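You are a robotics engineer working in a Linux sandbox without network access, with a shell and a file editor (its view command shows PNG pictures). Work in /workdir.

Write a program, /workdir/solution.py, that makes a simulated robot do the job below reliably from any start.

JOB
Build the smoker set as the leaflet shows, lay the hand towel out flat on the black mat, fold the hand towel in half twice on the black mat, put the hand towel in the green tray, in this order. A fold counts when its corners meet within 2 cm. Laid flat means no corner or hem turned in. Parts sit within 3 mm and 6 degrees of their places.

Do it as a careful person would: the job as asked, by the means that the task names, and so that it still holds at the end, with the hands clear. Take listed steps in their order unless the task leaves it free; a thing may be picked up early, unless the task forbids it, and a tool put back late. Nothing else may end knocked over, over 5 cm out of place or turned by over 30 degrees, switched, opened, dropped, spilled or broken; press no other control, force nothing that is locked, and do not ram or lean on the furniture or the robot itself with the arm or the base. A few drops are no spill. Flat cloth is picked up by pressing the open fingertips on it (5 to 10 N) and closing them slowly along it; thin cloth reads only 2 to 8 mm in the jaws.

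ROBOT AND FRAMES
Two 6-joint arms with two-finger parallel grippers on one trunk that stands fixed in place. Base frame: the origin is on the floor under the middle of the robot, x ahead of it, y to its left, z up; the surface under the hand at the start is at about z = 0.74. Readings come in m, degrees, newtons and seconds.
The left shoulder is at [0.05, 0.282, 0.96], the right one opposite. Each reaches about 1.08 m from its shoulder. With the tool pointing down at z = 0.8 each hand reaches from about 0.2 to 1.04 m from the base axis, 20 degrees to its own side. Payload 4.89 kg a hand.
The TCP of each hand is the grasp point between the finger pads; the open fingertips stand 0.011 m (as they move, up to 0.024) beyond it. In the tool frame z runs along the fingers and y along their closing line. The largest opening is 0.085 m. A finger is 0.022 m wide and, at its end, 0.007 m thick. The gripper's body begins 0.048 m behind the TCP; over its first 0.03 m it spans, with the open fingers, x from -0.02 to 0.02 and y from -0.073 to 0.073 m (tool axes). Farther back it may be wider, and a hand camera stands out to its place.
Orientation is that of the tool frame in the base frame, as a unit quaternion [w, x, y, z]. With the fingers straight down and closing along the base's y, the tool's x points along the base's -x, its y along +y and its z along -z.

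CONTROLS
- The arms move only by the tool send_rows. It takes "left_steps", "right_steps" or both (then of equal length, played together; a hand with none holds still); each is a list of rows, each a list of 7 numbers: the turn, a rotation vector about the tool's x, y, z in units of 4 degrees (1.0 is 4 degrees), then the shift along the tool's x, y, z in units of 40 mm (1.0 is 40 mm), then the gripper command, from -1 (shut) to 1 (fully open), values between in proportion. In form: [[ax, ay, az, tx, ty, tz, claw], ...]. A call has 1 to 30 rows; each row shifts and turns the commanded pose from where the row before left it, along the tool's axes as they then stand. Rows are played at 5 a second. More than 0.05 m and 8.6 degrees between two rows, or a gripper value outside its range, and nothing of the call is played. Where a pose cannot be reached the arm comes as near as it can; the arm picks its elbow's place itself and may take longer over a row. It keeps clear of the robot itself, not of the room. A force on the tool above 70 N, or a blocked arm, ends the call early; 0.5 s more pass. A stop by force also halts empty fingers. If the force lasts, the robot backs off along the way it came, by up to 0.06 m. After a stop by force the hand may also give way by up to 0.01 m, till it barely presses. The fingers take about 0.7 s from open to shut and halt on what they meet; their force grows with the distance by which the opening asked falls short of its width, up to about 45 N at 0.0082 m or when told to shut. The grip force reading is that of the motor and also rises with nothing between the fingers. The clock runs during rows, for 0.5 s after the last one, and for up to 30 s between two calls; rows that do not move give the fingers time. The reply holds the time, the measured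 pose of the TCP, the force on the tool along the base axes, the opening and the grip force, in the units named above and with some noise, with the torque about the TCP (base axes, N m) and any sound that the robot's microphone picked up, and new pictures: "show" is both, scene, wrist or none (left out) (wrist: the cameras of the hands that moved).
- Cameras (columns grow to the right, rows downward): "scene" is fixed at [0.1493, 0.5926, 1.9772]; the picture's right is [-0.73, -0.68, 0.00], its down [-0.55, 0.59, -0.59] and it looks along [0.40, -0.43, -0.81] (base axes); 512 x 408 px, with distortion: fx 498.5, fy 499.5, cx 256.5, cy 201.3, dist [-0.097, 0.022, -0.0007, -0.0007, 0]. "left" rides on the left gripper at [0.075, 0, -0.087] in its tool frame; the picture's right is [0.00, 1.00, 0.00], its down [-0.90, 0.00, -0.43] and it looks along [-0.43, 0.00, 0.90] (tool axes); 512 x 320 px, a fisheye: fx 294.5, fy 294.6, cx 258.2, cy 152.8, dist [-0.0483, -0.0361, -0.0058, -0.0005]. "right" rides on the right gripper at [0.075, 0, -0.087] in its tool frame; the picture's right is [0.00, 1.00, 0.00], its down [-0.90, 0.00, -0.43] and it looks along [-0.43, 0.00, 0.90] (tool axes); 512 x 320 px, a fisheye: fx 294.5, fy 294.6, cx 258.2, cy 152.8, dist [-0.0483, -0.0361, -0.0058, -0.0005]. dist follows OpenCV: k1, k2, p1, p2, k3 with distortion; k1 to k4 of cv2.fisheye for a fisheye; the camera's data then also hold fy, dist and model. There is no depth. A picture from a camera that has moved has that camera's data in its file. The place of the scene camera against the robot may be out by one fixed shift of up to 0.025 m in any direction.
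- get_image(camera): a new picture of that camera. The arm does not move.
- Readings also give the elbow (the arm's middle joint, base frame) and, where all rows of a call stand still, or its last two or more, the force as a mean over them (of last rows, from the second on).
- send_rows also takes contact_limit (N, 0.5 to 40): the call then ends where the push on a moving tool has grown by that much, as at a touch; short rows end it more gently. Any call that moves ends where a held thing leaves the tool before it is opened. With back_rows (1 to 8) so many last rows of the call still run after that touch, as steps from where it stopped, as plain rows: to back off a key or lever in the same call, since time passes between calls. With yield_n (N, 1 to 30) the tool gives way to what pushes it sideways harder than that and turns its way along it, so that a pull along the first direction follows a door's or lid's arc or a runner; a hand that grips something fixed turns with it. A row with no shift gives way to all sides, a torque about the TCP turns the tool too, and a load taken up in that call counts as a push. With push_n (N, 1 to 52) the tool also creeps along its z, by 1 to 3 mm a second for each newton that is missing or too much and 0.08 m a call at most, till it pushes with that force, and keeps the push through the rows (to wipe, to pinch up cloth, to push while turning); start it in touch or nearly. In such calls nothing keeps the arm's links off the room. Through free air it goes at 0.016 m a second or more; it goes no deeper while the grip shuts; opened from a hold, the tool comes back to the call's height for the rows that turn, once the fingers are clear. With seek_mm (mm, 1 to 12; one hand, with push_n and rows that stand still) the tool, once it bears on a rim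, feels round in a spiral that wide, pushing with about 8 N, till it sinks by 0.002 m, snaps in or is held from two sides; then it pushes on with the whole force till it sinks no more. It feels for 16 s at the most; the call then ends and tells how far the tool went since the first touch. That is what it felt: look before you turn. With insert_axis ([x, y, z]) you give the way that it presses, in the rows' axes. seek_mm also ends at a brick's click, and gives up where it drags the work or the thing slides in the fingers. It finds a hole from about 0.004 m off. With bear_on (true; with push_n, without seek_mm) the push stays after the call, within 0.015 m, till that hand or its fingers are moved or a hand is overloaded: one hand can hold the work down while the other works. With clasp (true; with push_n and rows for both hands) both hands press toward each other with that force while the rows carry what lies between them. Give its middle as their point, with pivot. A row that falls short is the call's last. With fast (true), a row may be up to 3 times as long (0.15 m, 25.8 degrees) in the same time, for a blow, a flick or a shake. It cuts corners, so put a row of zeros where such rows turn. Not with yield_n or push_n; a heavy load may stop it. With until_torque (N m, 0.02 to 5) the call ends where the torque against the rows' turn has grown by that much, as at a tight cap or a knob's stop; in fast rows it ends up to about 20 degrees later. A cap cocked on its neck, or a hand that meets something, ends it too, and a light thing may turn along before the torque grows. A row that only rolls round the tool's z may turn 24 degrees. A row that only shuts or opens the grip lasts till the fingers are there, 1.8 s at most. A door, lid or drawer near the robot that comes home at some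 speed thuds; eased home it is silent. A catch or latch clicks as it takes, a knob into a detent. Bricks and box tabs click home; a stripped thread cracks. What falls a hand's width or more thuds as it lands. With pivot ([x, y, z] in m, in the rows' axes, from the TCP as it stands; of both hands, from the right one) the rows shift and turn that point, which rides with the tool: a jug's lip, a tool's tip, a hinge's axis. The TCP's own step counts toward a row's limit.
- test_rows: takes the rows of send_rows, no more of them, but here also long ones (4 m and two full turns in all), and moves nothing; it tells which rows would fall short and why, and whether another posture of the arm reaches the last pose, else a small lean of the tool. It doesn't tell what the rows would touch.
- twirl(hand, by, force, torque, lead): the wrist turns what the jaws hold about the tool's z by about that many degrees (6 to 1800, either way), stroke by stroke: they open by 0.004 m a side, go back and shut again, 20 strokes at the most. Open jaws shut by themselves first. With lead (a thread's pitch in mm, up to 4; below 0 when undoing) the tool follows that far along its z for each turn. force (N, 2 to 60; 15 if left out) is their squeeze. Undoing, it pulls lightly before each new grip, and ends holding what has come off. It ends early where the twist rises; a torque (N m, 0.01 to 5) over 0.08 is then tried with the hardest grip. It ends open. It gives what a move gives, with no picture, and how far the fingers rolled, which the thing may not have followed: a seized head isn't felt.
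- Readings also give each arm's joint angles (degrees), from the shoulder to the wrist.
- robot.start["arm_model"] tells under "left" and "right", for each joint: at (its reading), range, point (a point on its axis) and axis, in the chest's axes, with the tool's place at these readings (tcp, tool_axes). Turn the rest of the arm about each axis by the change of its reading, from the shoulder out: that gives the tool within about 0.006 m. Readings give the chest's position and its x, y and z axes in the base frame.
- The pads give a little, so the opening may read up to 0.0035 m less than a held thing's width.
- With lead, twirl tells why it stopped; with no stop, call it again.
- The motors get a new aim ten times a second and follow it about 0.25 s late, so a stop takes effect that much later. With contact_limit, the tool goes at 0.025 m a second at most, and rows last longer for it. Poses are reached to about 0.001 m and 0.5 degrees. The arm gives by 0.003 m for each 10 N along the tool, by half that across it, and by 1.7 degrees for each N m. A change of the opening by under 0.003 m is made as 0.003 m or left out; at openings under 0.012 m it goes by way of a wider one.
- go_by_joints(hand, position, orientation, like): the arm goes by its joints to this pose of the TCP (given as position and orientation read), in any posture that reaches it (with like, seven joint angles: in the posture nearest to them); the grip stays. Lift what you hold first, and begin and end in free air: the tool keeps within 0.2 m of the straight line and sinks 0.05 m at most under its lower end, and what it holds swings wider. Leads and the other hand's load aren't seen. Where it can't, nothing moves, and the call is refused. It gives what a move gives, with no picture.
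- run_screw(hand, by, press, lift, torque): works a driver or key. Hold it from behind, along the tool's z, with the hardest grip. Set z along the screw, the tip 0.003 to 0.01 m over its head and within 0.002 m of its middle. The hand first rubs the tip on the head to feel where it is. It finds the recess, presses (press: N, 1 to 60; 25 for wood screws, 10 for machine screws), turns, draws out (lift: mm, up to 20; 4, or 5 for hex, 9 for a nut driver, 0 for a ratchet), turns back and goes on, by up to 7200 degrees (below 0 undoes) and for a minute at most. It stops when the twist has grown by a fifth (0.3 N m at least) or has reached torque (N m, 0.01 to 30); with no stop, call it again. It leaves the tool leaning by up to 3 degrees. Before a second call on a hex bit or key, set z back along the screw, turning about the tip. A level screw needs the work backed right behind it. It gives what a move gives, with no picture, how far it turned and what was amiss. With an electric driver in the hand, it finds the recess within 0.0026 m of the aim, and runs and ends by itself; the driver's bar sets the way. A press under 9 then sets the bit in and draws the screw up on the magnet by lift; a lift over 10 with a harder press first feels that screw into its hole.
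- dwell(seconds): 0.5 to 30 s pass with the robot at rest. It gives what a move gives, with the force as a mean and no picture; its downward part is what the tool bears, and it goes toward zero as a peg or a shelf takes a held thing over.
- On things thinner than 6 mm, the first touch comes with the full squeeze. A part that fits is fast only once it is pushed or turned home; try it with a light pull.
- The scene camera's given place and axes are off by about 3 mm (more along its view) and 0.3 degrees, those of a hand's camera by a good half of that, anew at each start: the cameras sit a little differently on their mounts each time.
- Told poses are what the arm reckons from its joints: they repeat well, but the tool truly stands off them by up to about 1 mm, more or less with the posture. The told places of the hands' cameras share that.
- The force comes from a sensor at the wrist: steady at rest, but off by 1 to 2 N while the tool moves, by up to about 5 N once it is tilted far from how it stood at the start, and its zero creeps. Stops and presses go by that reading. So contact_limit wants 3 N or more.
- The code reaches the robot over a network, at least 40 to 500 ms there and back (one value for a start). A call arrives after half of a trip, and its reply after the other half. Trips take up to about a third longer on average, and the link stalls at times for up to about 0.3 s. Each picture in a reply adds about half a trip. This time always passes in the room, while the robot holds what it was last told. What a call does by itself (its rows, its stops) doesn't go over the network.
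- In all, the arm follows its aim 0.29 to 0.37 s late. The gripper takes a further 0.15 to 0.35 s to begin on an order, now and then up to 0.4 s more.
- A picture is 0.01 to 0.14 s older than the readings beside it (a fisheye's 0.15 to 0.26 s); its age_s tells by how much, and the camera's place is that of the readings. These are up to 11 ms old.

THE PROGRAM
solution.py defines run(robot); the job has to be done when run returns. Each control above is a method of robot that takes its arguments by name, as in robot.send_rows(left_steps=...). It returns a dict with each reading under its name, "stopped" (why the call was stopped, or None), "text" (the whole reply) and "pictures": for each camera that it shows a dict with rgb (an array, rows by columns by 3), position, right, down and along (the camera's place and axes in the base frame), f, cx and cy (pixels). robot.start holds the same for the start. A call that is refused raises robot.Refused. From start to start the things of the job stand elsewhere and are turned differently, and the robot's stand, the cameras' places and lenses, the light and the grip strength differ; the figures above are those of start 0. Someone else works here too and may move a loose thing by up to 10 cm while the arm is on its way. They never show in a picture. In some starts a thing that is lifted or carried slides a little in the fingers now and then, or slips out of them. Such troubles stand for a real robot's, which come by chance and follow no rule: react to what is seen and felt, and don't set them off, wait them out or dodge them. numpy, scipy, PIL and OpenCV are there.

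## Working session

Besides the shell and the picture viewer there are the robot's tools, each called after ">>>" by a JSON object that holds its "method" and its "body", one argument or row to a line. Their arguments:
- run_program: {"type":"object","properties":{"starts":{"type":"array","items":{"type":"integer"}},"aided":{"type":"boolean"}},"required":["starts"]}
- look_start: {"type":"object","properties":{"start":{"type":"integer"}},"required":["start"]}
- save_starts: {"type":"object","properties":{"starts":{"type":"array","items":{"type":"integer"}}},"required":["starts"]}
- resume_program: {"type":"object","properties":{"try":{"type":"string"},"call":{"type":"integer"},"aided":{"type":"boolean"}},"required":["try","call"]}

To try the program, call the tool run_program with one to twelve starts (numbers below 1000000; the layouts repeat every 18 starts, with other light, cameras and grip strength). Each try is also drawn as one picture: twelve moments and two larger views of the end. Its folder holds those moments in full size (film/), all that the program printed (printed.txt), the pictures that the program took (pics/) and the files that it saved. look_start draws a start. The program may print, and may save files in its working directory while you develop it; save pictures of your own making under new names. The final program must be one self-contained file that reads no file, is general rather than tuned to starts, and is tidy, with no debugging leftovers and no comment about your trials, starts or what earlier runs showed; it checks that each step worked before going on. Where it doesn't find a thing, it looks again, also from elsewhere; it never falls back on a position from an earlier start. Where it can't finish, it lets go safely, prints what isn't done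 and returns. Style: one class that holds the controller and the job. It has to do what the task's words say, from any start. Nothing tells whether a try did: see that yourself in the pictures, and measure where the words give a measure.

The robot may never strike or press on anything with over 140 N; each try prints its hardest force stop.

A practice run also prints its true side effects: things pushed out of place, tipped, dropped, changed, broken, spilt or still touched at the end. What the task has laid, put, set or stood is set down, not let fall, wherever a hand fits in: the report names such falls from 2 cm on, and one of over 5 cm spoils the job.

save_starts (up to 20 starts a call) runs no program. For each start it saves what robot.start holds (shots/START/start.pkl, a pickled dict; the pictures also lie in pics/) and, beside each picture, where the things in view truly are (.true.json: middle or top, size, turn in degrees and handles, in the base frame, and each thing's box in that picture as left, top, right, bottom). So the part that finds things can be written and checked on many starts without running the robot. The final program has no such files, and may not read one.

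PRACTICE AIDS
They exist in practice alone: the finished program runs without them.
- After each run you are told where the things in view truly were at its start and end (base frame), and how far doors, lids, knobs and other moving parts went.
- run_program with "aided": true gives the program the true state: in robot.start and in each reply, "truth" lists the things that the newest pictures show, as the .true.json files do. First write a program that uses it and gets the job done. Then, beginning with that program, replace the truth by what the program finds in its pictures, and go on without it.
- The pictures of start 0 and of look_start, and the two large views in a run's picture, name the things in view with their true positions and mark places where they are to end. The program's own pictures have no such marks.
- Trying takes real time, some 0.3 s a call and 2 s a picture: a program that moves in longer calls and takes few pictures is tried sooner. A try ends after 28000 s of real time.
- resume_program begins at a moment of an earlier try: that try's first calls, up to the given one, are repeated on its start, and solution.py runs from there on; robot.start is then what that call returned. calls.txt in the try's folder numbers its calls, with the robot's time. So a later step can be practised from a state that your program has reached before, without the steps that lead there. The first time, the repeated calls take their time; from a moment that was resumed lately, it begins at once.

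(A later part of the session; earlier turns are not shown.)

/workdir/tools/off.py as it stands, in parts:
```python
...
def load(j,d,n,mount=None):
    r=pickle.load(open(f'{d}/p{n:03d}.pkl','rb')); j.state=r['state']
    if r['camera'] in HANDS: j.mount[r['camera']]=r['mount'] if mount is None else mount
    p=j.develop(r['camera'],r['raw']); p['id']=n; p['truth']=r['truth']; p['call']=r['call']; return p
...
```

```bash
cd /workdir && cat src/30_parts.py
```

```text
    # ------------------------------------------------------------------ finding the board and the parts

    def ground(self, name, place):
        """The height of a loose thing's middle: on the table, on the mat, or half on each."""
        inside = -(np.abs(self.in_mat_frame(place)) - MAT / 2).max()
        reach = BOARD[0] / 2 if name == "board" else 0.7 * PARTS[name]["radius"]
        if inside < -reach:
            return self.table
        return self.table + MAT_THICKNESS * min(1.0, reach / max(reach - inside, 1e-6))

    def find_things(self, pictures, names):
        """Searches the table for the board or loose parts, the most distinct first, and notes those it finds."""
        grid = plan_grid(self.on_mat(0.06, -0.33), (0.3, 0.47), 0.0015)
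        fields = functools.lru_cache(None)(lambda z: self.edge_field(pictures, grid, self.table + z))
        self.places = {name: place for name, place in self.places.items() if name not in names}
        for name in ("board", "glass", "top", "dish", "coaster", "tin", "basket", "lid", "stone"):
            if name in names:
                edges, period = edges_of(name), {"board": 180, "stone": 90}.get(name, 0)
                yaws = np.arange(0, period, 3.0 if name == "board" else 10.0) if period else [0.0]
                fits = [self.fit_outline(pictures, edges, pose, (0.001, 0.001, 0, 1.5 * bool(period)), 3, 2)
                        for pose in self.likely_poses(fields, grid, edges, yaws, 16)
                        if self.on_table(pose) and self.clearance(pose[None, :3]) > 0.008]
                pose, score = max(fits, key=lambda fit: fit[1], default=(None, 0))
                if score > 0.33:
                    self.places[name] = np.array([*pose[:2], self.ground(name, pose), pose[3]])

    def search(self, names):
        """Looks over the parts' side of the table again for things that aren't where they were."""
        for near, far in ((-0.09, 0.11), (-0.02, 0.18)):
            spots = ((near, -0.27), (near, -0.5), (far, -0.5), (far, -0.27), (far - 0.1, -0.06))
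            pictures = [self.look({"right": self.view_pose("right", at(self.on_mat(*spot), self.table), 0.36)})[0]
                        for spot in spots]
            self.find_things(pictures, names)
            if all(name in self.places for name in names):
                return

    def close_look(self, target, yaw=0.0, distance=0.17):
        """The right hand's picture of a point, from as near and from as near that yaw as there is room."""
        options = itertools.product((0, 0.03, 0.06, 0.1, 0.15, 0.2), (0, 30, -30, 60, -60, 90, -90))
        for farther, swing in sorted(options, key=lambda option: option[0] + abs(option[1]) / 1500):
            pose = self.view_pose("right", target, distance + farther, yaw + swing)
            if self.reaches("right", *pose) and self.hand_clearance(*pose) > 0.015:
                break
        return self.look({"right": pose}, 0.125)[0]

    def measure(self, name, picture, span=5):
        """Fits a thing closely round the place it is thought to have. True, and the place noted, if it is there."""
        steps = (0.0012, 0.0012, 0, {"board": 0.6, "stone": 3}.get(name, 0))
        place, score = self.fit_outline([picture], edges_of(name), self.places[name], steps, 1, span)
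        place, score = self.fit_outline([picture], edges_of(name), place, np.divide(steps, 2), 3, 2)
        if score > 0.33:
            self.places[name] = place
        return score > 0.33

    def top_of(self, name):
        return self.places[name][:3] + height_of(name) * UP

    def calibrate(self):
        """Looks at the board with the wrist turned three ways and corrects the right camera's place on its hand."""
        frames, fits = [], []
        for yaw in (-60, 20, 100):
            picture = self.close_look(self.top_of("board"), yaw, 0.2)
            if not self.measure("board", picture, 6):
                return False
            frames.append(picture["tool"][1])
            fits.append(self.fit_outline([picture], edges_of("board"), self.places["board"], (5e-4, 5e-4, 1e-3, 0.2), 4, 2)[0])
        height = self.places["board"][2]
        system = np.concatenate([np.c_[np.eye(3)[:, :2], -frame] for frame in frames] + [0.05 * np.eye(5)[2:]])
        values = np.concatenate([fit[:3] - height * UP for fit in fits] + [np.zeros(3)])
        solution = np.linalg.lstsq(system, values, rcond=None)[0]
        if np.abs(system @ solution - values).max() > 0.002:
            return False
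        self.mount["right"] += solution[2:]
        self.places["board"] = np.array([*solution[:2], height, np.median([fit[3] for fit in fits])])
        return True

    # ------------------------------------------------------------------ building the smoker set

    def seat_of(self, name):
        """Where a part's foot belongs, as (x, y, z, yaw); the tin goes to the robot's right, the dish to its left."""
        board = self.places["board"]
        along = {"tin": 1, "dish": -1}.get(name, 0) * RECESS_SPACING
        yaw = wrap(board[3] + 90, 180) - 90
        under = self.places[PARTS[name]["on"]]
        return np.array([*(under[:2] + along * heading(yaw)), under[2] + PARTS[name]["seat"], yaw])

    @staticmethod
    def grip_position(name, place, frame):
        """Where the TCP is when the fingers hold a part that stands at a place."""
        part = PARTS[name]
        tips = place[:3] + (part["tips"] + 0.011 * abs(frame[2, 0])) * UP
        return tips - tip_length(part["width"]) * frame[:, 2]

    def roomiest_grip(self, name, place, lean, gap, skip):
        """Of the grips on a part at a place, the tool's axes that leave most room, and that room."""
        yaws = place[3] + np.arange(0, 360, 90) if name == "stone" else np.arange(0, 360, 10)
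        best = (-1.0, None)
        for yaw in yaws:
            frame = downward(yaw, lean, yaw)
            position = self.grip_position(name, place, frame)
            if self.reaches("right", position, frame) and self.reaches("right", position + 0.05 * UP, frame):
                room = min(self.hand_clearance(position + rise * UP, frame, gap, skip) for rise in (0, 0.025, 0.05))
                room = min(room, 0.02) - abs(self.posture("right", position, frame)[1]) / 30000
                best = max(best, (room, frame), key=lambda option: option[0])
        return best

    def plan_grip(self, name):
        """The tool's axes for taking a part and for setting it down, leaned alike and as little as can be."""
        width, seat = PARTS[name]["width"], self.seat_of(name)
        under = [name, "board"] if name in ("tin", "dish") else [name, "board", "coaster", "glass", "top", "basket"]
        plans = []
        for lean in (0, 6, -6, 12, -12, 18, 24, 30):
            take = self.roomiest_grip(name, self.places[name], lean, min(width + 0.018, OPEN), [name])
            leave = self.roomiest_grip(name, seat, lean, width + 0.012, under)
            plans.append((min(take[0], leave[0]), take[1], leave[1]))
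            if plans[-1][0] > 0.004:
                break
        room, *frames = max(plans, key=lambda plan: plan[0])
        if room < -0.004:
            raise RuntimeError(f"there is no room to handle the {name}")
        return frames

    def take(self, name, frame):
        """Grips a part and lifts it a little. Returns its foot and axes in the tool frame, or None."""
        part, place = PARTS[name], self.places[name]
        position, gap = self.grip_position(name, place, frame), min(part["width"] + 0.018, OPEN)
        above = position + (part["height"] - part["tips"] + 0.008) * UP
        self.travel({"right": (above, frame, gap)}, above[2] - self.table + 0.01)
        if self.move({"right": (position, frame)}, step=0.005, contact_limit=5):
            self.move({"right": (position, frame, 0.0), "rows": 4}, {"rows": 3})
        if self.gap["right"] > 0 or abs(self.opening("right") - part["width"]) > 0.0045:
            self.move({"right": (None, None, gap), "rows": 3}, {"rows": 2}, {"right": (above + 0.02 * UP,)}, step=0.015)
            return None
        position, frame = self.pose("right")
        del self.places[name]
        return frame.T @ (place[:3] - position) * [1, 0, 1], frame.T @ turn(UP, self.yaw_of(frame))

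    def holds(self, name):
        return self.gap["right"] == 0 and abs(self.opening("right") - PARTS[name]["width"]) < 0.006

    def refit_held(self, name, foot, upright, picture):
        """Where a held part now is in the tool frame, for it may have slid or swung between the fingers."""
        position, frame = picture["tool"]
        top = foot + upright[:, 2] * PARTS[name]["height"]

        def placed(changes):
            frames = Rotation.from_rotvec(np.radians(changes[:, 2:]) * [0, 1, 0]).as_matrix() @ upright
            return top + changes[:, [0, 2, 1]] * [1, 0, 1] - frames[:, :, 2] * PARTS[name]["height"], frames

        def score(changes):
            feet, frames = placed(changes)
            return self.edge_score([picture], edges_of(name), position + feet @ frame.T, frame @ frames)

        change, value = self.climb(score, (0, 0, 0), (0.001, 0.001, 2.5), 1, 7)
        change, value = self.climb(score, change, (0.0005, 0.0005, 1.25), 3, 2)
        unchanged = self.climb(score, (0, 0, 0), (0.0002, 0.0002, 0), 1, 3)[1]
        self.note("HELD", name, change * [1000, 1000, 1], value, unchanged)
        if value < max(0.25, unchanged + 0.06):
            return foot, upright
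        return tuple(result[0] for result in placed(change[None]))

    def set_in(self, name, foot, upright, yaw):
        """Carries a held part over its seat and lowers it until it stands there. True if it went in."""
        part, seat = PARTS[name], self.seat_of(name)
        rim = max(self.top_of(part["on"])[2], self.top_of("basket")[2] if name == "lid" else 0) - seat[2]

        def holding(rise, aside=(0, 0)):
            frame = turn(UP, yaw) @ upright.T
            return {"right": (seat[:3] + at(aside, rise) - frame @ foot, frame)}

        self.load = foot + circle_edges(part["radius"], 0, count=8)[:, 0] @ upright.T
        loose = max(self.top_of(other)[2] for other in self.places if other == "board" or self.places[other][2] < self.table + 0.004)
        self.move({"right": (self.pose("right")[0] + 0.012 * UP,)}, step=0.006)
        self.travel(holding(rim + 0.014), loose + 0.012 - self.table - (upright.T @ foot)[2], 0.025, 2)
        self.load = self.load[:0]
        if not self.holds(name):
            return False
        foot, upright = self.refit_held(name, foot, upright, self.snap("right"))
        for aside in [(0, 0)] + [0.0013 * heading(angle) for angle in range(0, 360, 90)]:
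            self.move(holding(rim + 0.004, aside), {"rows": 1}, step=0.005)
            self.move(holding(rim + 0.003, aside), holding(-0.006, aside), step=0.002, contact_limit=4)
            position, frame = self.pose("right")
            depth = (position + frame @ foot)[2] - seat[2]
            self.note("DEPTH", name, aside, depth * 1000, rim * 1000, self.state["right_wrist_force"], self.state["right_wrist_torque"])
            if depth < rim - 0.004:
                break
        self.places[name] = np.array([*seat[:2], seat[2] + depth * (name != "stone"), seat[3]])
        if name == "stone":
            self.move({"right": (position + 0.004 * UP,)})
        gap = self.opening("right") + (0.0045 if name == "stone" else 0.013)
        position = self.pose("right")[0]
        self.move({"right": (None, None, gap), "rows": 3}, {"rows": 3},
                  {"right": (position + (part["height"] - part["tips"] + 0.012 + 0.03 * (name == "stone")) * UP,)}, step=0.008)
        return True

    def note(self, *_):
        pass

    def place_part(self, name):
        """Finds a part, takes it, sets it in its place and looks at it there."""
        loose = list(PARTS)[list(PARTS).index(name):]
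        for _ in range(4):
            if name not in self.places:
                self.search(loose)
            if name not in self.places:
                break
            take, leave = self.plan_grip(name)
            if not self.measure(name, self.close_look(self.top_of(name), self.yaw_of(take))):
                del self.places[name]
                continue
            if name == "stone":
                take, leave = self.plan_grip(name)
            held = self.take(name, take)
            if held is not None and self.set_in(name, *held, self.yaw_of(leave)):
                picture = self.close_look(self.top_of("glass" if name == "stone" else name), 0)
                self.measure(name, picture)
                if name == "stone":
                    self.measure("glass", picture)
                self.measure("board", picture, 2)
                return
        raise RuntimeError(f"the {name} could not be set in its place")

    def build_smoker(self):
        self.rest("left")
        for _ in range(4):
            if "board" in self.places and self.calibrate():
                break
            self.search(["board", *PARTS])
        else:
            raise RuntimeError("the slate board was not found")
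        for name in PARTS:
            self.place_part(name)
```

```bash
cd /workdir && cat src/40_towel.py src/90_tail.py; cat dev.py; cat solution.py; cat tools/off.py
```

```text
    # ------------------------------------------------------------------ finding the towel

    def find_towel(self, pictures, height=0.006):
        """The towel as seen from above: its outline, area, centre and whether all of it was in view."""
        pitch = 0.0015
        grid = plan_grid(self.on_mat(0.05, 0.13), (0.33, 0.45), pitch, self.mat_yaw)
        pale, shown = self.pale_things(pictures, grid, self.table + height)
        pale &= self.on_table(grid) & (self.behind_stands(grid) < -0.004)
        mask = cv2.morphologyEx(pale.astype(np.uint8), cv2.MORPH_OPEN, disc(1))
        mask = cv2.morphologyEx(mask, cv2.MORPH_CLOSE, disc(3))
        contours = cv2.findContours(mask, cv2.RETR_EXTERNAL, cv2.CHAIN_APPROX_NONE)[0]
        contour = max(contours, key=cv2.contourArea, default=None)
        if contour is None or cv2.contourArea(contour) * pitch ** 2 < 0.004:
            return None
        columns, rows = contour[:, 0].T
        outline = ndimage.gaussian_filter1d(grid[rows, columns], 1.0, axis=0, mode="wrap")
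        length = np.r_[0, np.cumsum(np.linalg.norm(np.diff(outline, axis=0), axis=1))]
        outline = np.stack([np.interp(np.arange(0, length[-1], 0.002), length, c) for c in outline.T], -1)
        if cv2.contourArea(outline.astype(np.float32), oriented=True) < 0:
            outline = outline[::-1]
        body = cv2.drawContours(np.zeros_like(mask), [contour], 0, 1, -1) > 0
        hidden = cv2.dilate((~shown).astype(np.uint8), disc(3))[rows, columns]
        return {"outline": outline, "area": body.sum() * pitch ** 2, "centre": grid[body].mean(0),
                "body": grid[::4, ::4][body[::4, ::4]], "whole": hidden.mean() < 0.01}

    def look_at_towel(self, centre, height=0.006):
        """Looks at the towel from two sides, and again from elsewhere while it is not all in view."""
        search = [self.on_mat(*spot) for spot in ((0, 0), (-0.05, 0.3), (0.15, 0.33), (-0.05, -0.15))]
        towel = None
        for _ in range(6):
            beside = at(heading(self.mat_yaw + 90) * 0.07, 0)
            target = at(centre, self.table)
            views = {hand: self.view_pose(hand, target + SIDE[hand] * beside, 0.44, self.mat_yaw - 90 * SIDE[hand])
                     for hand in HANDS}
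            if all(frame[2, 2] < -0.9 for _, frame, _ in views.values()):
                pictures = self.look(views)
            else:
                hand = min(HANDS, key=lambda name: views[name][1][2, 2])
                self.rest(OTHER[hand])
                poses = [self.view_pose(hand, target + side * beside, 0.46, self.mat_yaw - 30 * side) for side in (1, -1)]
                pictures = [self.look({hand: pose})[0] for pose in poses]
            towel = self.find_towel(pictures, height)
            if towel is not None and towel["whole"]:
                break
            if towel is None and not search:
                break
            centre = search.pop(0) if towel is None else towel["centre"]
        if towel is None:
            raise RuntimeError("the towel was not found")
        return towel

    @staticmethod
    def towel_tips(outline):
        """The points of an outline: each with its place, its inward direction and how like a true corner it is."""
        ahead, behind = unit(np.roll(outline, -7, 0) - outline), unit(outline - np.roll(outline, 7, 0))
        bend = np.degrees(np.arctan2(behind[:, 0] * ahead[:, 1] - behind[:, 1] * ahead[:, 0], (behind * ahead).sum(1)))
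        tips = []
        for index in np.flatnonzero((bend > 28) & (bend == ndimage.maximum_filter1d(bend, 17, mode="wrap"))):
            sides, middles, ragged = [], [], 0.0
            for sign in (-1, 1):
                run = outline[(index + sign * np.arange(3, 19)) % len(outline)]
                _, spread, directions = np.linalg.svd(run - run.mean(0))
                sides.append(directions[0] * np.sign(directions[0] @ (run[-1] - run[0])))
                middles.append(run.mean(0))
                ragged += spread[1] / np.sqrt(len(run))
            angle = np.degrees(np.arccos(np.clip(sides[0] @ sides[1], -1, 1)))
            lengths = np.linalg.lstsq(np.array([sides[0], -sides[1]]).T, middles[1] - middles[0], rcond=None)[0]
            blunt = np.linalg.norm(middles[0] + sides[0] * lengths[0] - outline[index])
            square = np.exp(-0.5 * ((angle - 90) / (12 if angle > 90 else 25)) ** 2)
            crisp = np.exp(-0.5 * (max(blunt - 0.003, 0) / 0.003) ** 2 - 0.5 * (max(ragged - 0.0008, 0) / 0.0015) ** 2)
            tips.append({"at": outline[index], "inward": unit(sides[0] + sides[1]), "corner": square * crisp})
        return tips

    def towel_rectangle(self, towel):
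        """The rectangle that fits the towel best: centre, yaw (nearest the mat's), size, and the worst misfit."""
        outline = towel["outline"]
        centre, _, yaw = cv2.minAreaRect((outline * 1000).astype(np.float32))
        yaw = self.mat_yaw + wrap(yaw - self.mat_yaw, 90)
        size = np.ptp(outline @ axes(yaw).T, axis=0)

        def misfit(values):
            return (np.abs((outline - values[:2]) @ axes(values[2]).T) - values[3:] / 2).max(1)

        fit = least_squares(misfit, [*np.array(centre) / 1000, yaw, *size], loss="soft_l1", f_scale=0.002,
                            x_scale=[1, 1, 400, 1, 1]).x
        corners = fit[:2] + (np.array([(1, 1), (1, -1), (-1, -1), (-1, 1)]) * fit[3:] / 2) @ axes(fit[2])
        missing = np.linalg.norm(outline[:, None] - corners, axis=-1).min(0)
        return {"centre": fit[:2], "yaw": fit[2], "size": fit[3:], "misfit": np.abs(misfit(fit)).max(),
                "corner_gap": missing.max()}

    def lies_flat(self, shape):
        """Whether a fitted towel has its full size, straight hems and all four corners out."""
        return (np.all(np.abs(np.sort(shape["size"]) - TOWEL) < 0.011)
                and shape["misfit"] < 0.009 and shape["corner_gap"] < 0.01)

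    # ------------------------------------------------------------------ handling cloth

    def pinch_pose(self, hand, point, across, gap, camera_side):
        """A pose with both fingertips on the table round a point, closing about along a direction; or None."""
        yaw = bearing(across) - 90
        if -heading(yaw) @ camera_side < 0:
            yaw += 180
        options = itertools.product((0, 15, -15, 30, -30, 45, -45), range(-36, 37, 4), (0, 180))
        for swing, lean, flip in sorted(options, key=lambda o: abs(o[0]) + abs(o[1]) + o[2] / 3):
            frame = downward(yaw + swing + flip, lean, yaw + swing)
            position = at(point, self.table + MAT_THICKNESS + 0.011 * abs(frame[2, 0])) - tip_length(gap) * frame[:, 2]
            fingertips = point + np.outer([-1, 1], frame[:2, 1]) * (gap / 2 + 0.004)
            if (self.reaches(hand, position + 0.03 * UP, frame) and self.on_table(fingertips, 0.004).all()
                    and self.hand_clearance(position, frame, gap) > 0.005):
                return position, frame, gap
        return None

    def towel_still_there(self, towel, hands):
        """Whether the hands' cameras see the towel where it was."""
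        grid = plan_grid(towel["centre"], 0.22, 0.004)
        pale, shown = self.pale_things([self.snap(hand) for hand in hands], grid, self.table + 0.008)
        outline = (towel["outline"] - grid[0, 0])[:, ::-1] / 0.004
        body = cv2.fillPoly(np.zeros(grid.shape[:2], np.uint8), [outline.round().astype(np.int32)], 1)
        inside = (cv2.erode(body, disc(3)) > 0) & shown
        over_mat = within(grid, self.mat, self.mat_yaw, MAT, -0.01) & shown
        around = (cv2.dilate(body, disc(10)) > cv2.dilate(body, disc(5))) & over_mat
        return pale[inside].sum() >= 0.8 * inside.sum() and pale[around].sum() <= 0.15 * around.sum() + 5

    def pinch(self, towel, poses, thickness=0.008):
        """Presses the open fingertips on the cloth and shuts them. Returns the hands that hold it."""
        self.rest(*(hand for hand in HANDS if hand not in poses))
        self.travel({hand: self.within_reach(hand, p + 0.08 * UP, f) + (g,) for hand, (p, f, g) in poses.items()}, 0.2)
        if not self.towel_still_there(towel, poses):
            return []
        self.move({hand: (p + 0.03 * UP, f) for hand, (p, f, _) in poses.items()},
                  {**{hand: (p + thickness * UP,) for hand, (p, _, _) in poses.items()}, "step": 0.012})
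        self.move({**{hand: () for hand in poses}, "rows": 2},
                  {**{hand: (None, None, 0.0) for hand in poses}, "rows": 6}, push_n=7)
        self.move({**{hand: (self.pose(hand)[0] + 0.02 * UP,) for hand in poses}, "step": 0.01})
        return [hand for hand in poses if self.holds_cloth(hand)]

    def holds_cloth(self, hand):
        return self.gap[hand] == 0 and self.opening(hand) > 0.0012

    def cloth_pose(self, hand, point, height, frame):
        """The pose with the shut fingertips at a height over a point of the mat."""
        return self.within_reach(hand, at(point, self.table + MAT_THICKNESS + height), frame, tip_length(0.005))

    def let_go(self, hands, away=(0.0, 0.0), gap=0.035):
        """Opens the fingers a little and draws them up off the cloth."""
        poses = {hand: self.pose(hand) for hand in hands}
        self.move({**{hand: (None, None, gap) for hand in hands}, "rows": 3}, {"rows": 2},
                  {**{hand: (p + at(away, 0.03),) for hand, (p, _) in poses.items()}, "step": 0.012},
                  {hand: self.within_reach(hand, p + at(away, 0.08), f) for hand, (p, f) in poses.items()})

    def set_cloth_down(self, hands):
        """Lowers whatever cloth the hands hold onto the middle of the mat and lets it go."""
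        holding = [hand for hand in hands if self.holds_cloth(hand)]
        if holding:
            self.move({hand: self.cloth_pose(hand, self.pose(hand)[0], 0.025, self.pose(hand)[1]) for hand in holding},
                      step=0.025)
        self.let_go(hands)

    # ------------------------------------------------------------------ laying the towel out

    def drag_towel(self, towel, random):
        """Pulls the towel by one of its points across the middle of the mat. Returns where it should then lie."""
        choices = []
        for tip in self.towel_tips(towel["outline"]):
            pull = unit(unit(tip["at"] - towel["centre"]) * 0.06 + self.on_mat(0.03, 0) - towel["centre"])
            end = self.on_mat(*np.clip(self.in_mat_frame(self.mat + 0.16 * pull) + [0.02, 0], -0.14, [0.11, 0.15]))
            worth = tip["corner"] + 1.5 * (-tip["inward"] @ pull) + random.normal(0, 0.15)
            choices.append((worth, tip, pull, end))
        for _, tip, pull, end in sorted(choices, key=lambda choice: -choice[0]):
            farthest = {hand: max(np.linalg.norm(p - self.shoulder(hand)[:2]) for p in (tip["at"], end)) for hand in HANDS}
            hand = min(HANDS, key=farthest.get)
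            camera_side = heading(180 - 30 * SIDE[hand])
            pose = self.pinch_pose(hand, tip["at"] + 0.014 * tip["inward"], tip["inward"], 0.045, camera_side)
            if pose is None:
                continue
            if not self.pinch(towel, {hand: pose}, 0.012):
                self.let_go([hand])
                return towel["centre"]
            yaw = self.yaw_of(pose[1])
            yaw += np.clip(wrap(bearing(-pull) - bearing(tip["inward"])), -45, 45)
            frame = downward(np.clip(yaw, -130, 130))
            self.move({hand: self.cloth_pose(hand, tip["at"], 0.05, pose[1])},
                      {hand: self.cloth_pose(hand, end - 0.03 * pull, 0.05, frame)},
                      {hand: self.cloth_pose(hand, end, 0.008, frame)}, step=0.03)
            self.let_go([hand], pull * 0.01)
            return end - 0.17 * pull
        raise RuntimeError("no point of the towel can be taken hold of")

    def choose_pair(self, towel, random, noise):
        """Pinch poses for the two points of the towel most likely to be the ends of one hem; or None."""
        choices = []
        for first, second in itertools.combinations(self.towel_tips(towel["outline"]), 2):
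            line = first["at"] - second["at"]
            length = np.linalg.norm(line)
            normal = unit(line[::-1] * [-1, 1])
            sides = (towel["body"] - first["at"]) @ normal
            beyond = min((sides > 0.01).mean(), (sides < -0.01).mean())
            worth = (first["corner"] + second["corner"] + 0.8 * np.exp(-0.5 * ((length - TOWEL.mean()) / 0.035) ** 2)
                     - 3 * beyond - 10 * max(length - 0.29, 0) + random.normal(0, noise))
            worth += 0.2 * abs(unit(line) @ heading(self.mat_yaw + 90))
            if line @ heading(self.mat_yaw + 90) < 0:
                first, second = second, first
            if length > 0.16:
                choices.append((worth, first, second, normal * np.sign(sides.mean())))
        for _, first, second, normal in sorted(choices, key=lambda choice: -choice[0]):
            poses = {}
            for hand, tip, other in (("left", first, second), ("right", second, first)):
                across = normal if normal @ tip["inward"] > 0.5 else tip["inward"]
                outward = unit(tip["at"] - other["at"])
                poses[hand] = self.pinch_pose(hand, tip["at"] + 0.017 * tip["inward"], across, 0.036, outward)
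                if poses[hand] is None or poses[hand][1][:2, 0] @ outward < 0:
                    break
            else:
                return poses
        return None

    def held_edge(self, ahead, height, width, lean=0.0):
        """Poses of both hands holding an edge of the towel across the mat."""
        poses = {}
        for hand in HANDS:
            point = self.on_mat(ahead, SIDE[hand] * width / 2 + max(0, width - 0.27) / 3)
            frame = downward(self.mat_yaw - 90 * SIDE[hand], lean, self.mat_yaw)
            poses[hand] = self.cloth_pose(hand, point, height, frame)
        return poses

    def fingertips(self, hand):
        position, frame = self.pose(hand)
        return position + tip_length(0.005) * frame[:, 2]

    def hang_and_lay(self, towel, poses):
        """Lifts the towel by two points, pulls the edge between them taut and lays it out from the far side."""
        if len(self.pinch(towel, poses)) < 2:
            self.set_cloth_down(HANDS)
            return
        tips = {hand: self.fingertips(hand)[:2] for hand in HANDS}
        middle, line = (tips["left"] + tips["right"]) / 2, tips["left"] - tips["right"]
        width = np.linalg.norm(line) - 0.01
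        swing = wrap(bearing(line) - self.mat_yaw - 90)
        legs = []
        for part, height in ((0.0, 0.1), (0.33, 0.24), (0.67, 0.3)):
            centre = middle + (self.on_mat(0.0, 0) - middle) * min(1, 0.25 + 1.5 * part)
            yaw = self.mat_yaw + swing * (1 - part)
            legs.append({hand: self.cloth_pose(hand, centre + SIDE[hand] * width / 2 * heading(yaw + 90), height,
                                               downward(yaw - 90 * SIDE[hand])) for hand in HANDS})
        self.move(*legs, self.held_edge(0.03, 0.32, width), step=0.035)
        if all(map(self.holds_cloth, HANDS)):
            self.move(self.held_edge(0.03, 0.32, 0.37), step=0.005, contact_limit=3)
            width = np.linalg.norm((self.fingertips("left") - self.fingertips("right"))[:2]) - 0.006
        if all(map(self.holds_cloth, HANDS)):
            path = ((0.13, 0.245, 10), (0.09, 0.195, 14), (0.0, 0.11, 22), (-0.085, 0.03, 30), (-0.108, 0.01, 30))
            self.move(self.held_edge(0.135, 0.3, width, 10), {"rows": 3},
                      *({**self.held_edge(ahead, height, width, lean), "step": 0.022} for ahead, height, lean in path),
                      step=0.025)
        if self.fingertips("left")[2] < self.table + 0.04:
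            self.let_go(HANDS, -0.015 * heading(self.mat_yaw))
        else:
            self.set_cloth_down(HANDS)

    def spread_towel(self, centre):
        """Works on the towel until it lies flat and square on the mat. Returns it and its rectangle."""
        random = np.random.default_rng(self.rounds)
        best, stuck = 0.0, 0
        for _ in range(14):
            self.rounds += 1
            towel = self.look_at_towel(centre)
            shape = self.towel_rectangle(towel)
            on_mat = within(towel["outline"], self.mat, self.mat_yaw, MAT)
            if self.lies_flat(shape) and on_mat.all() and abs(shape["yaw"] - self.mat_yaw) < 15:
                return towel, shape
            stuck = 0 if towel["area"] > best + 0.003 else stuck + 1
            best = max(best, towel["area"])
            spread = towel["area"] / TOWEL.prod()
            poses = None
            if np.linalg.norm(towel["centre"] - self.mat) < 0.17 and (spread > 0.8 or stuck % 3 < 2):
                poses = self.choose_pair(towel, random, 0.1 * stuck if spread < 0.9 else 0.03 * stuck)
            if poses is None:
                centre = self.drag_towel(towel, random)
            else:
                self.hang_and_lay(towel, poses)
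                centre = self.mat
        raise RuntimeError("the towel would not lie flat on the mat")

    # ------------------------------------------------------------------ folding

    def fold_over(self, towel, shape, direction, hands, thickness):
        """Takes the edge that lies against a direction and lays it on the opposite one. True if it was carried over."""
        length, width = np.abs(axes(bearing(direction)) @ axes(shape["yaw"]).T) @ shape["size"]
        aside = heading(bearing(direction) + 90)
        aside *= np.sign(aside @ heading(self.mat_yaw + 90) + 1e-6)
        lanes = {hand: shape["centre"] + aside * SIDE[hand] * (width / 2 - 0.016) * (len(hands) - 1) for hand in hands}
        poses = {}
        for hand in hands:
            camera_side = aside * SIDE[hand] if len(hands) == 2 else heading(180)
            point = lanes[hand] - direction * (length / 2 - self.inset)
            poses[hand] = self.pinch_pose(hand, point, direction, self.fold_gap, camera_side)
        if None in poses.values():
            return False
        if len(self.pinch(towel, poses, thickness + 0.004)) < len(hands):
            self.set_cloth_down(hands)
            return False
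        span = length / 2 - self.short
        legs = []
        for angle in range(20, 181, 20):
            along, height = -span * np.cos(np.radians(angle)), 0.65 * span * np.sin(np.radians(angle))
            legs.append({})
            for hand in hands:
                yaw = self.yaw_of(poses[hand][1])
                yaw += wrap(bearing(direction) - 90 - yaw, 180) * angle / 180
                frame = downward(yaw, 30 * max(0, angle - 60) / 120, bearing(-direction))
                legs[-1][hand] = self.cloth_pose(hand, lanes[hand] + along * direction, height + thickness + 0.008, frame)
        carried = self.move(*legs, step=0.02) and all(map(self.holds_cloth, hands))
        if carried:
            self.let_go(hands, 0.012 * direction, 0.03)
        else:
            self.set_cloth_down(hands)
        return carried

    def put_in_tray(self, towel, shape, edge):
        """Takes the folded towel by the edge in a direction, and lays it in the tray."""
        hand = "left"
        length = np.abs(edge @ axes(shape["yaw"]).T) @ shape["size"]
        pose = self.pinch_pose(hand, shape["centre"] + edge * (length / 2 - self.tray_inset), edge, 0.05, heading(180))
        if pose is None:
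            return False
        if not self.pinch(towel, {hand: pose}, 0.018):
            self.set_cloth_down([hand])
            return False
        ahead = heading(wrap(self.places["tray"][3], 90))
        yaw = self.yaw_of(pose[1])
        laid = bearing(ahead) - 90
        self.move({hand: self.cloth_pose(hand, shape["centre"] + edge * length * 0.3, 0.07, pose[1])},
                  {hand: self.cloth_pose(hand, shape["centre"] - edge * length * 0.1, 0.15, pose[1])},
                  {hand: self.cloth_pose(hand, shape["centre"] - edge * length * 0.1, 0.19, downward(yaw))}, step=0.02)
        path = ((0.065, 0.18, 0), (0.06, 0.125, 10), (0.02, 0.08, 20), (-0.02, 0.04, 25), (-0.04, 0.02, 25))
        legs = [{hand: self.cloth_pose(hand, self.places["tray"][:2] + ahead * along, height, downward(laid, lean, bearing(ahead)))}
                for along, height, lean in path]
        self.move({**legs[0], "step": 0.03}, {"rows": 3}, *legs[1:], step=0.015)
        self.let_go([hand], -0.005 * ahead, 0.035)
        return True


def run(robot):
    Job(robot).run()
"""logging wrapper used during development only"""
import copy, time, pickle, traceback, numpy as np
from main import *
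def log(*a):
    open('log.txt','a').write(' '.join(str(x) for x in a)+'\n')
def r3(v,k=3): return np.round(np.asarray(v,float),k).tolist()
class Spy:
    def __init__(s,robot):
        s.r=robot; s.start=robot.start; s.Refused=robot.Refused; s.truth={}; s.n=0; s.t=0; s.note(robot.start)
    def note(s,r):
        for t in r.get('truth') or []: s.truth[t['name']]=t
    def __getattr__(s,name):
        def call(**k):
            t0=time.time(); r=getattr(s.r,name)(**k); s.n+=1; s.note(r)
            if name=='get_image':
                p=r['pictures'][k['camera']]; log(' #%d'%s.n,'pic',k['camera']); return r
            if 'time' in r:
                hs=[h for h in HANDS if h+'_steps' in k] or HANDS
                extra={a:b for a,b in r.items() if not a.startswith(('left_','right_','chest','left joints','right joints')) and a not in('text','pictures','truth','time','stopped')}
                log(' #%d'%s.n,'t',r['time'],name if name!='send_rows' else len(k[hs[0]+'_steps']),{a:b for a,b in k.items() if 'steps' not in a} or '',*[f"{h[0]} {r[h+'_position']} F{r[h+'_wrist_force']} g{r[h+'_finger_gap']}" for h in hs],(r['stopped'] or '')[:150],extra or '','rt%.0f'%(time.time()-t0))
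            return r
        return call
class Dev(Job):
    def __init__(s,robot):
        super().__init__(Spy(robot)); s.npic=0
    def develop(s,camera,raw):
        p=super().develop(camera,raw); s.npic+=1; p['id']=s.npic
        keep={k:raw[k] for k in raw}; st={k:v for k,v in s.state.items() if k not in('pictures','text','arm_model','truth')}
        pickle.dump(dict(camera=camera,raw=keep,state=st,truth=dict(s.robot.truth),mount=s.mount.get(camera),places=copy.deepcopy(s.places),call=s.robot.n),open('p%03d.pkl'%s.npic,'wb'))
        return p
    def keep(s,tag,**k):
        env={a:copy.deepcopy(getattr(s,a)) for a in('mat','mat_yaw','table','table_near','table_left','places','stands','wood_tint')}
        pickle.dump(dict(tag=tag,env=env,truth=dict(s.robot.truth),call=s.robot.n,**k),open('events.pkl','ab'))
    def towel_truth(s):
        t=s.robot.truth.get('hand towel'); return t and (t['own_corners'],t['lies_open'],t['top_z'])
    def find_towel(s,pictures,height=0.006):
        t=super().find_towel(pictures,height); s.keep('towel',pics=[p['id'] for p in pictures],towel=t,height=height)
        if t is None: log('TOWEL none'); return t
        sh=s.towel_rectangle(t)
        log('TOWEL pics',[p['id'] for p in pictures],'area %.2f'%(t['area']/TOWEL.prod()),t['whole'],{k:r3(v,4) for k,v in sh.items()},'TRUE',s.towel_truth()); return t
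    def pinch(s,towel,poses,*a,**k):
        s.keep('pinch',poses=poses); r=super().pinch(towel,poses,*a,**k); log('PINCH',list(poses),'->',r,[s.opening(h) for h in poses]); return r
    def towel_still_there(s,*a):
        r=super().towel_still_there(*a)
        if not r: log('NOT THERE pic',s.npic)
        return r
    def move(s,*legs,**k):
        way=s.waypoints(legs,k.get('step',0.04)); r=super().move(*legs,**k)
        if r and 'push_n' not in k:
            for h,w in way.items():
                e=np.linalg.norm(w[-1][0]-s.pose(h)[0])
                if e>0.006: log('SHORT',h,r3(w[-1][0]),r3(e))
        return r
    def note(s,*a):
        log(*[x if isinstance(x,str) else r3(x,2) for x in a])
    def true(s,name):
        t=s.robot.truth.get(FULL[name]); return t and (t['centre'][:2],t['foot_top_z'][0],t['yaw'],t['tilt'])
    def measure(s,name,picture,span=5):
        before=s.places[name].copy(); r=super().measure(name,picture,span)
        q,v=s.fit_outline([picture],edges_of(name),s.places[name],(0.0005,0.0005,0.001,0),3,2)
        log('MEASURE',name,'pic',picture['id'],r,r3(s.places[name],4),'moved',r3((s.places[name]-before)[:2]*1000,1),'free',r3((q-s.places[name])[:3]*1000,1),'%.2f'%v,'TRUE',s.true(name)); return r
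    def calibrate(s):
        r=super().calibrate(); log('CAL',r,r3(s.mount['right']*1000,2),r3(s.places['board'],4)); return r
    def find_things(s,pictures,names):
        super().find_things(pictures,names); log('FOUND',[p['id'] for p in pictures],{n:r3(s.places[n]) if n in s.places else None for n in names})
    def plan_grip(s,name):
        r=super().plan_grip(name); log('PLAN',name,[(round(s.yaw_of(f)),r3(f[2,0],2)) for f in r]); return r
    def refit_held(s,name,foot,upright,picture):
        s.keep('held',name=name,foot=foot,upright=upright,pic=picture['id']); log('HELDPIC',picture['id'],s.true(name)); return super().refit_held(name,foot,upright,picture)
FULL={'coaster':'copper coaster','glass':'small whisky glass','stone':'grey chilling stone','top':'oak smoker top','basket':'steel chip basket','lid':'walnut smoker lid','tin':'red oak chip tin','dish':'blue almond dish','board':'slate serving board'}
import sys; sys.path.insert(0,'/workdir')
from dev import *
def run(robot):
    j=Dev(robot)
    try:
        j.survey(); j.keep('survey')
        j.build_smoker()
        j.rest('right')
    except Exception:
        log(traceback.format_exc()); print(traceback.format_exc()[-300:])
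import sys,json,pickle,glob,types
sys.path.insert(0,'/workdir'); sys.path.insert(0,'/workdir/tools')
import numpy as np, cv2
from montage import montage
import main; from main import *
def truth(s):
    return {t['name']:t for c in('scene','left','right') for t in json.load(open(f'/workdir/shots/{s%18}/pics/000_{c}.true.json'))['things']}
def job(s):
    r=types.SimpleNamespace(start=pickle.load(open(f'/workdir/shots/{s%18}/start.pkl','rb')))
    return Job(r)
def pic(j,png,gap=0.085):
    """develop a saved picture; the tool pose is reckoned back from the camera's"""
    p=json.load(open(png[:-4]+'.json')); p['rgb']=cv2.imread(png)[...,::-1].copy(); cam=png.split('_')[-1][:-4]
    if cam!='scene':
        C=np.array([p['right'],p['down'],p['along']]).T; T=np.array([[0,1,0],[-0.9031,0,-0.4295],[-0.4295,0,0.9031]]).T
        R=Rotation.from_matrix(C@T.T); x,y,z,w=R.as_quat()
        j.state=dict(j.state); j.state[cam+'_orientation']=[w,x,y,z]; j.state[cam+'_position']=np.array(p['position'])-R.as_matrix()@CAMERA_AT; j.state[cam+'_finger_gap']=gap
    return j.develop(cam,p)
def bgr(c): return np.clip(c,0,255).astype(np.uint8)[...,::-1].copy()
def events(d):
    f=open(d+'/events.pkl','rb'); out=[]
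    while True:
        try: out.append(pickle.load(f))
        except EOFError: return out
def load(j,d,n,mount=None):
    r=pickle.load(open(f'{d}/p{n:03d}.pkl','rb')); j.state=r['state']
    if r['camera'] in HANDS: j.mount[r['camera']]=r['mount'] if mount is None else mount
    p=j.develop(r['camera'],r['raw']); p['id']=n; p['truth']=r['truth']; p['call']=r['call']; return p
def setenv(j,ev):
    for k,v in ev['env'].items(): setattr(j,k,v)
FULL={'coaster':'copper coaster','glass':'small whisky glass','stone':'grey chilling stone','top':'oak smoker top','basket':'steel chip basket','lid':'walnut smoker lid','tin':'red oak chip tin','dish':'blue almond dish','board':'slate serving board'}
```

View /workdir/start0/pics/000_scene.png

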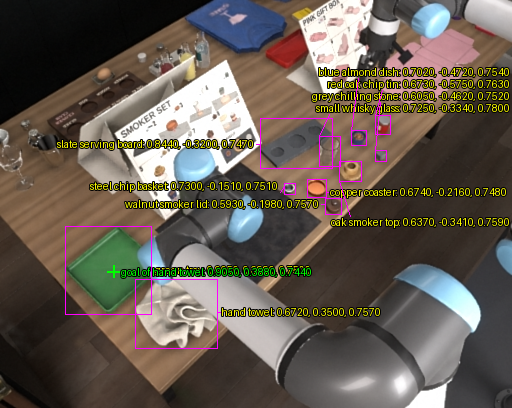

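```bash
cd /workdir && ls runs/ | tr '\n' ' '; echo; ls runs/007_start0 | head -20; cat shots/0/pics/000_scene.true.json | python3 -c "
import json,sys
d=json.load(sys.stdin)
for t in d['things']: print(t)
print({k:v for k,v in d.items() if k!='things'})"
```

```text
002_start1 003_start0 003_start7 004_start0 005_start0 005_start1 005_start2 005_start3 005_start5 005_start6 005_start7 005_start9 006_start3 007_start0 007_start1 007_start10 007_start12 007_start14 007_start16 007_start2 007_start3 007_start5 007_start6 007_start7 007_start9 009_start0 009_start1 009_start10 009_start11 009_start12 009_start13 009_start14 009_start15 009_start17 009_start4 009_start5 009_start8 
calls.txt
events.pkl
film
film.png
log.txt
p001.pkl
p002.pkl
p003.pkl
p004.pkl
p005.pkl
p006.pkl
p007.pkl
p008.pkl
p009.pkl
p010.pkl
p011.pkl
p012.pkl
p013.pkl
p014.pkl
p015.pkl
{'name': 'slate serving board', 'centre': [0.844, -0.32, 0.747], 'size': [0.236, 0.09, 0.015], 'yaw': -100.0, 'tilt': 0, 'foot_top_z': [0.74, 0.755], 'box': [260, 118, 332, 168]}
{'name': 'copper coaster', 'centre': [0.674, -0.216, 0.748], 'size': [0.059, 0.059, 0.016], 'yaw': 95.0, 'tilt': 0, 'foot_top_z': [0.74, 0.756], 'box': [307, 179, 326, 197]}
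{'name': 'small whisky glass', 'centre': [0.725, -0.334, 0.78], 'size': [0.062, 0.062, 0.08], 'yaw': -87.0, 'tilt': 0, 'foot_top_z': [0.74, 0.82], 'box': [319, 136, 340, 166]}
{'name': 'grey chilling stone', 'centre': [0.605, -0.462, 0.752], 'size': [0.024, 0.024, 0.024], 'yaw': -10.0, 'tilt': 0, 'foot_top_z': [0.74, 0.764], 'box': [375, 150, 386, 161]}
{'name': 'oak smoker top', 'centre': [0.637, -0.341, 0.759], 'size': [0.072, 0.07, 0.038], 'yaw': -89.0, 'tilt': 0, 'foot_top_z': [0.74, 0.778], 'box': [339, 161, 361, 181]}
{'name': 'steel chip basket', 'centre': [0.73, -0.151, 0.751], 'size': [0.033, 0.033, 0.023], 'yaw': -5.0, 'tilt': 0, 'foot_top_z': [0.74, 0.763], 'box': [284, 183, 295, 194]}
{'name': 'walnut smoker lid', 'centre': [0.593, -0.198, 0.757], 'size': [0.045, 0.044, 0.034], 'yaw': 5.0, 'tilt': 0, 'foot_top_z': [0.74, 0.774], 'box': [325, 198, 341, 214]}
{'name': 'red oak chip tin', 'centre': [0.673, -0.575, 0.763], 'size': [0.043, 0.043, 0.047], 'yaw': 80.0, 'tilt': 0, 'foot_top_z': [0.74, 0.787], 'box': [375, 115, 390, 134]}
{'name': 'blue almond dish', 'centre': [0.702, -0.472, 0.754], 'size': [0.05, 0.05, 0.028], 'yaw': -74.0, 'tilt': 0, 'foot_top_z': [0.74, 0.768], 'box': [351, 130, 366, 145]}
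{'name': 'hand towel', 'centre': [0.672, 0.35, 0.757], 'corners': [[0.784, 0.312, 0.76], [0.756, 0.427, 0.748], [0.6, 0.407, 0.746], [0.612, 0.242, 0.75]], 'top_z': 0.805, 'own_corners': [[0.653, 0.395, 0.743], [0.581, 0.327, 0.745], [0.612, 0.242, 0.75], [0.725, 0.366, 0.769]], 'lies_open': 0.41, 'box': [135, 279, 217, 348]}
{'name': 'black mat', 'top': [0.755, 0.045, 0.742], 'size': [0.356, 0.336], 'yaw': -90.0}
{'name': 'tray', 'top': [0.905, 0.388, 0.744], 'size': [0.187, 0.187], 'yaw': -88.0}
{'name': 'green tray', 'centre': [0.905, 0.388, 0.75], 'size': [0.195, 0.195, 0.02], 'yaw': -88.0, 'tilt': 0, 'foot_top_z': [0.74, 0.76], 'box': [65, 226, 151, 314]}
{'time_s': 0.0}
```

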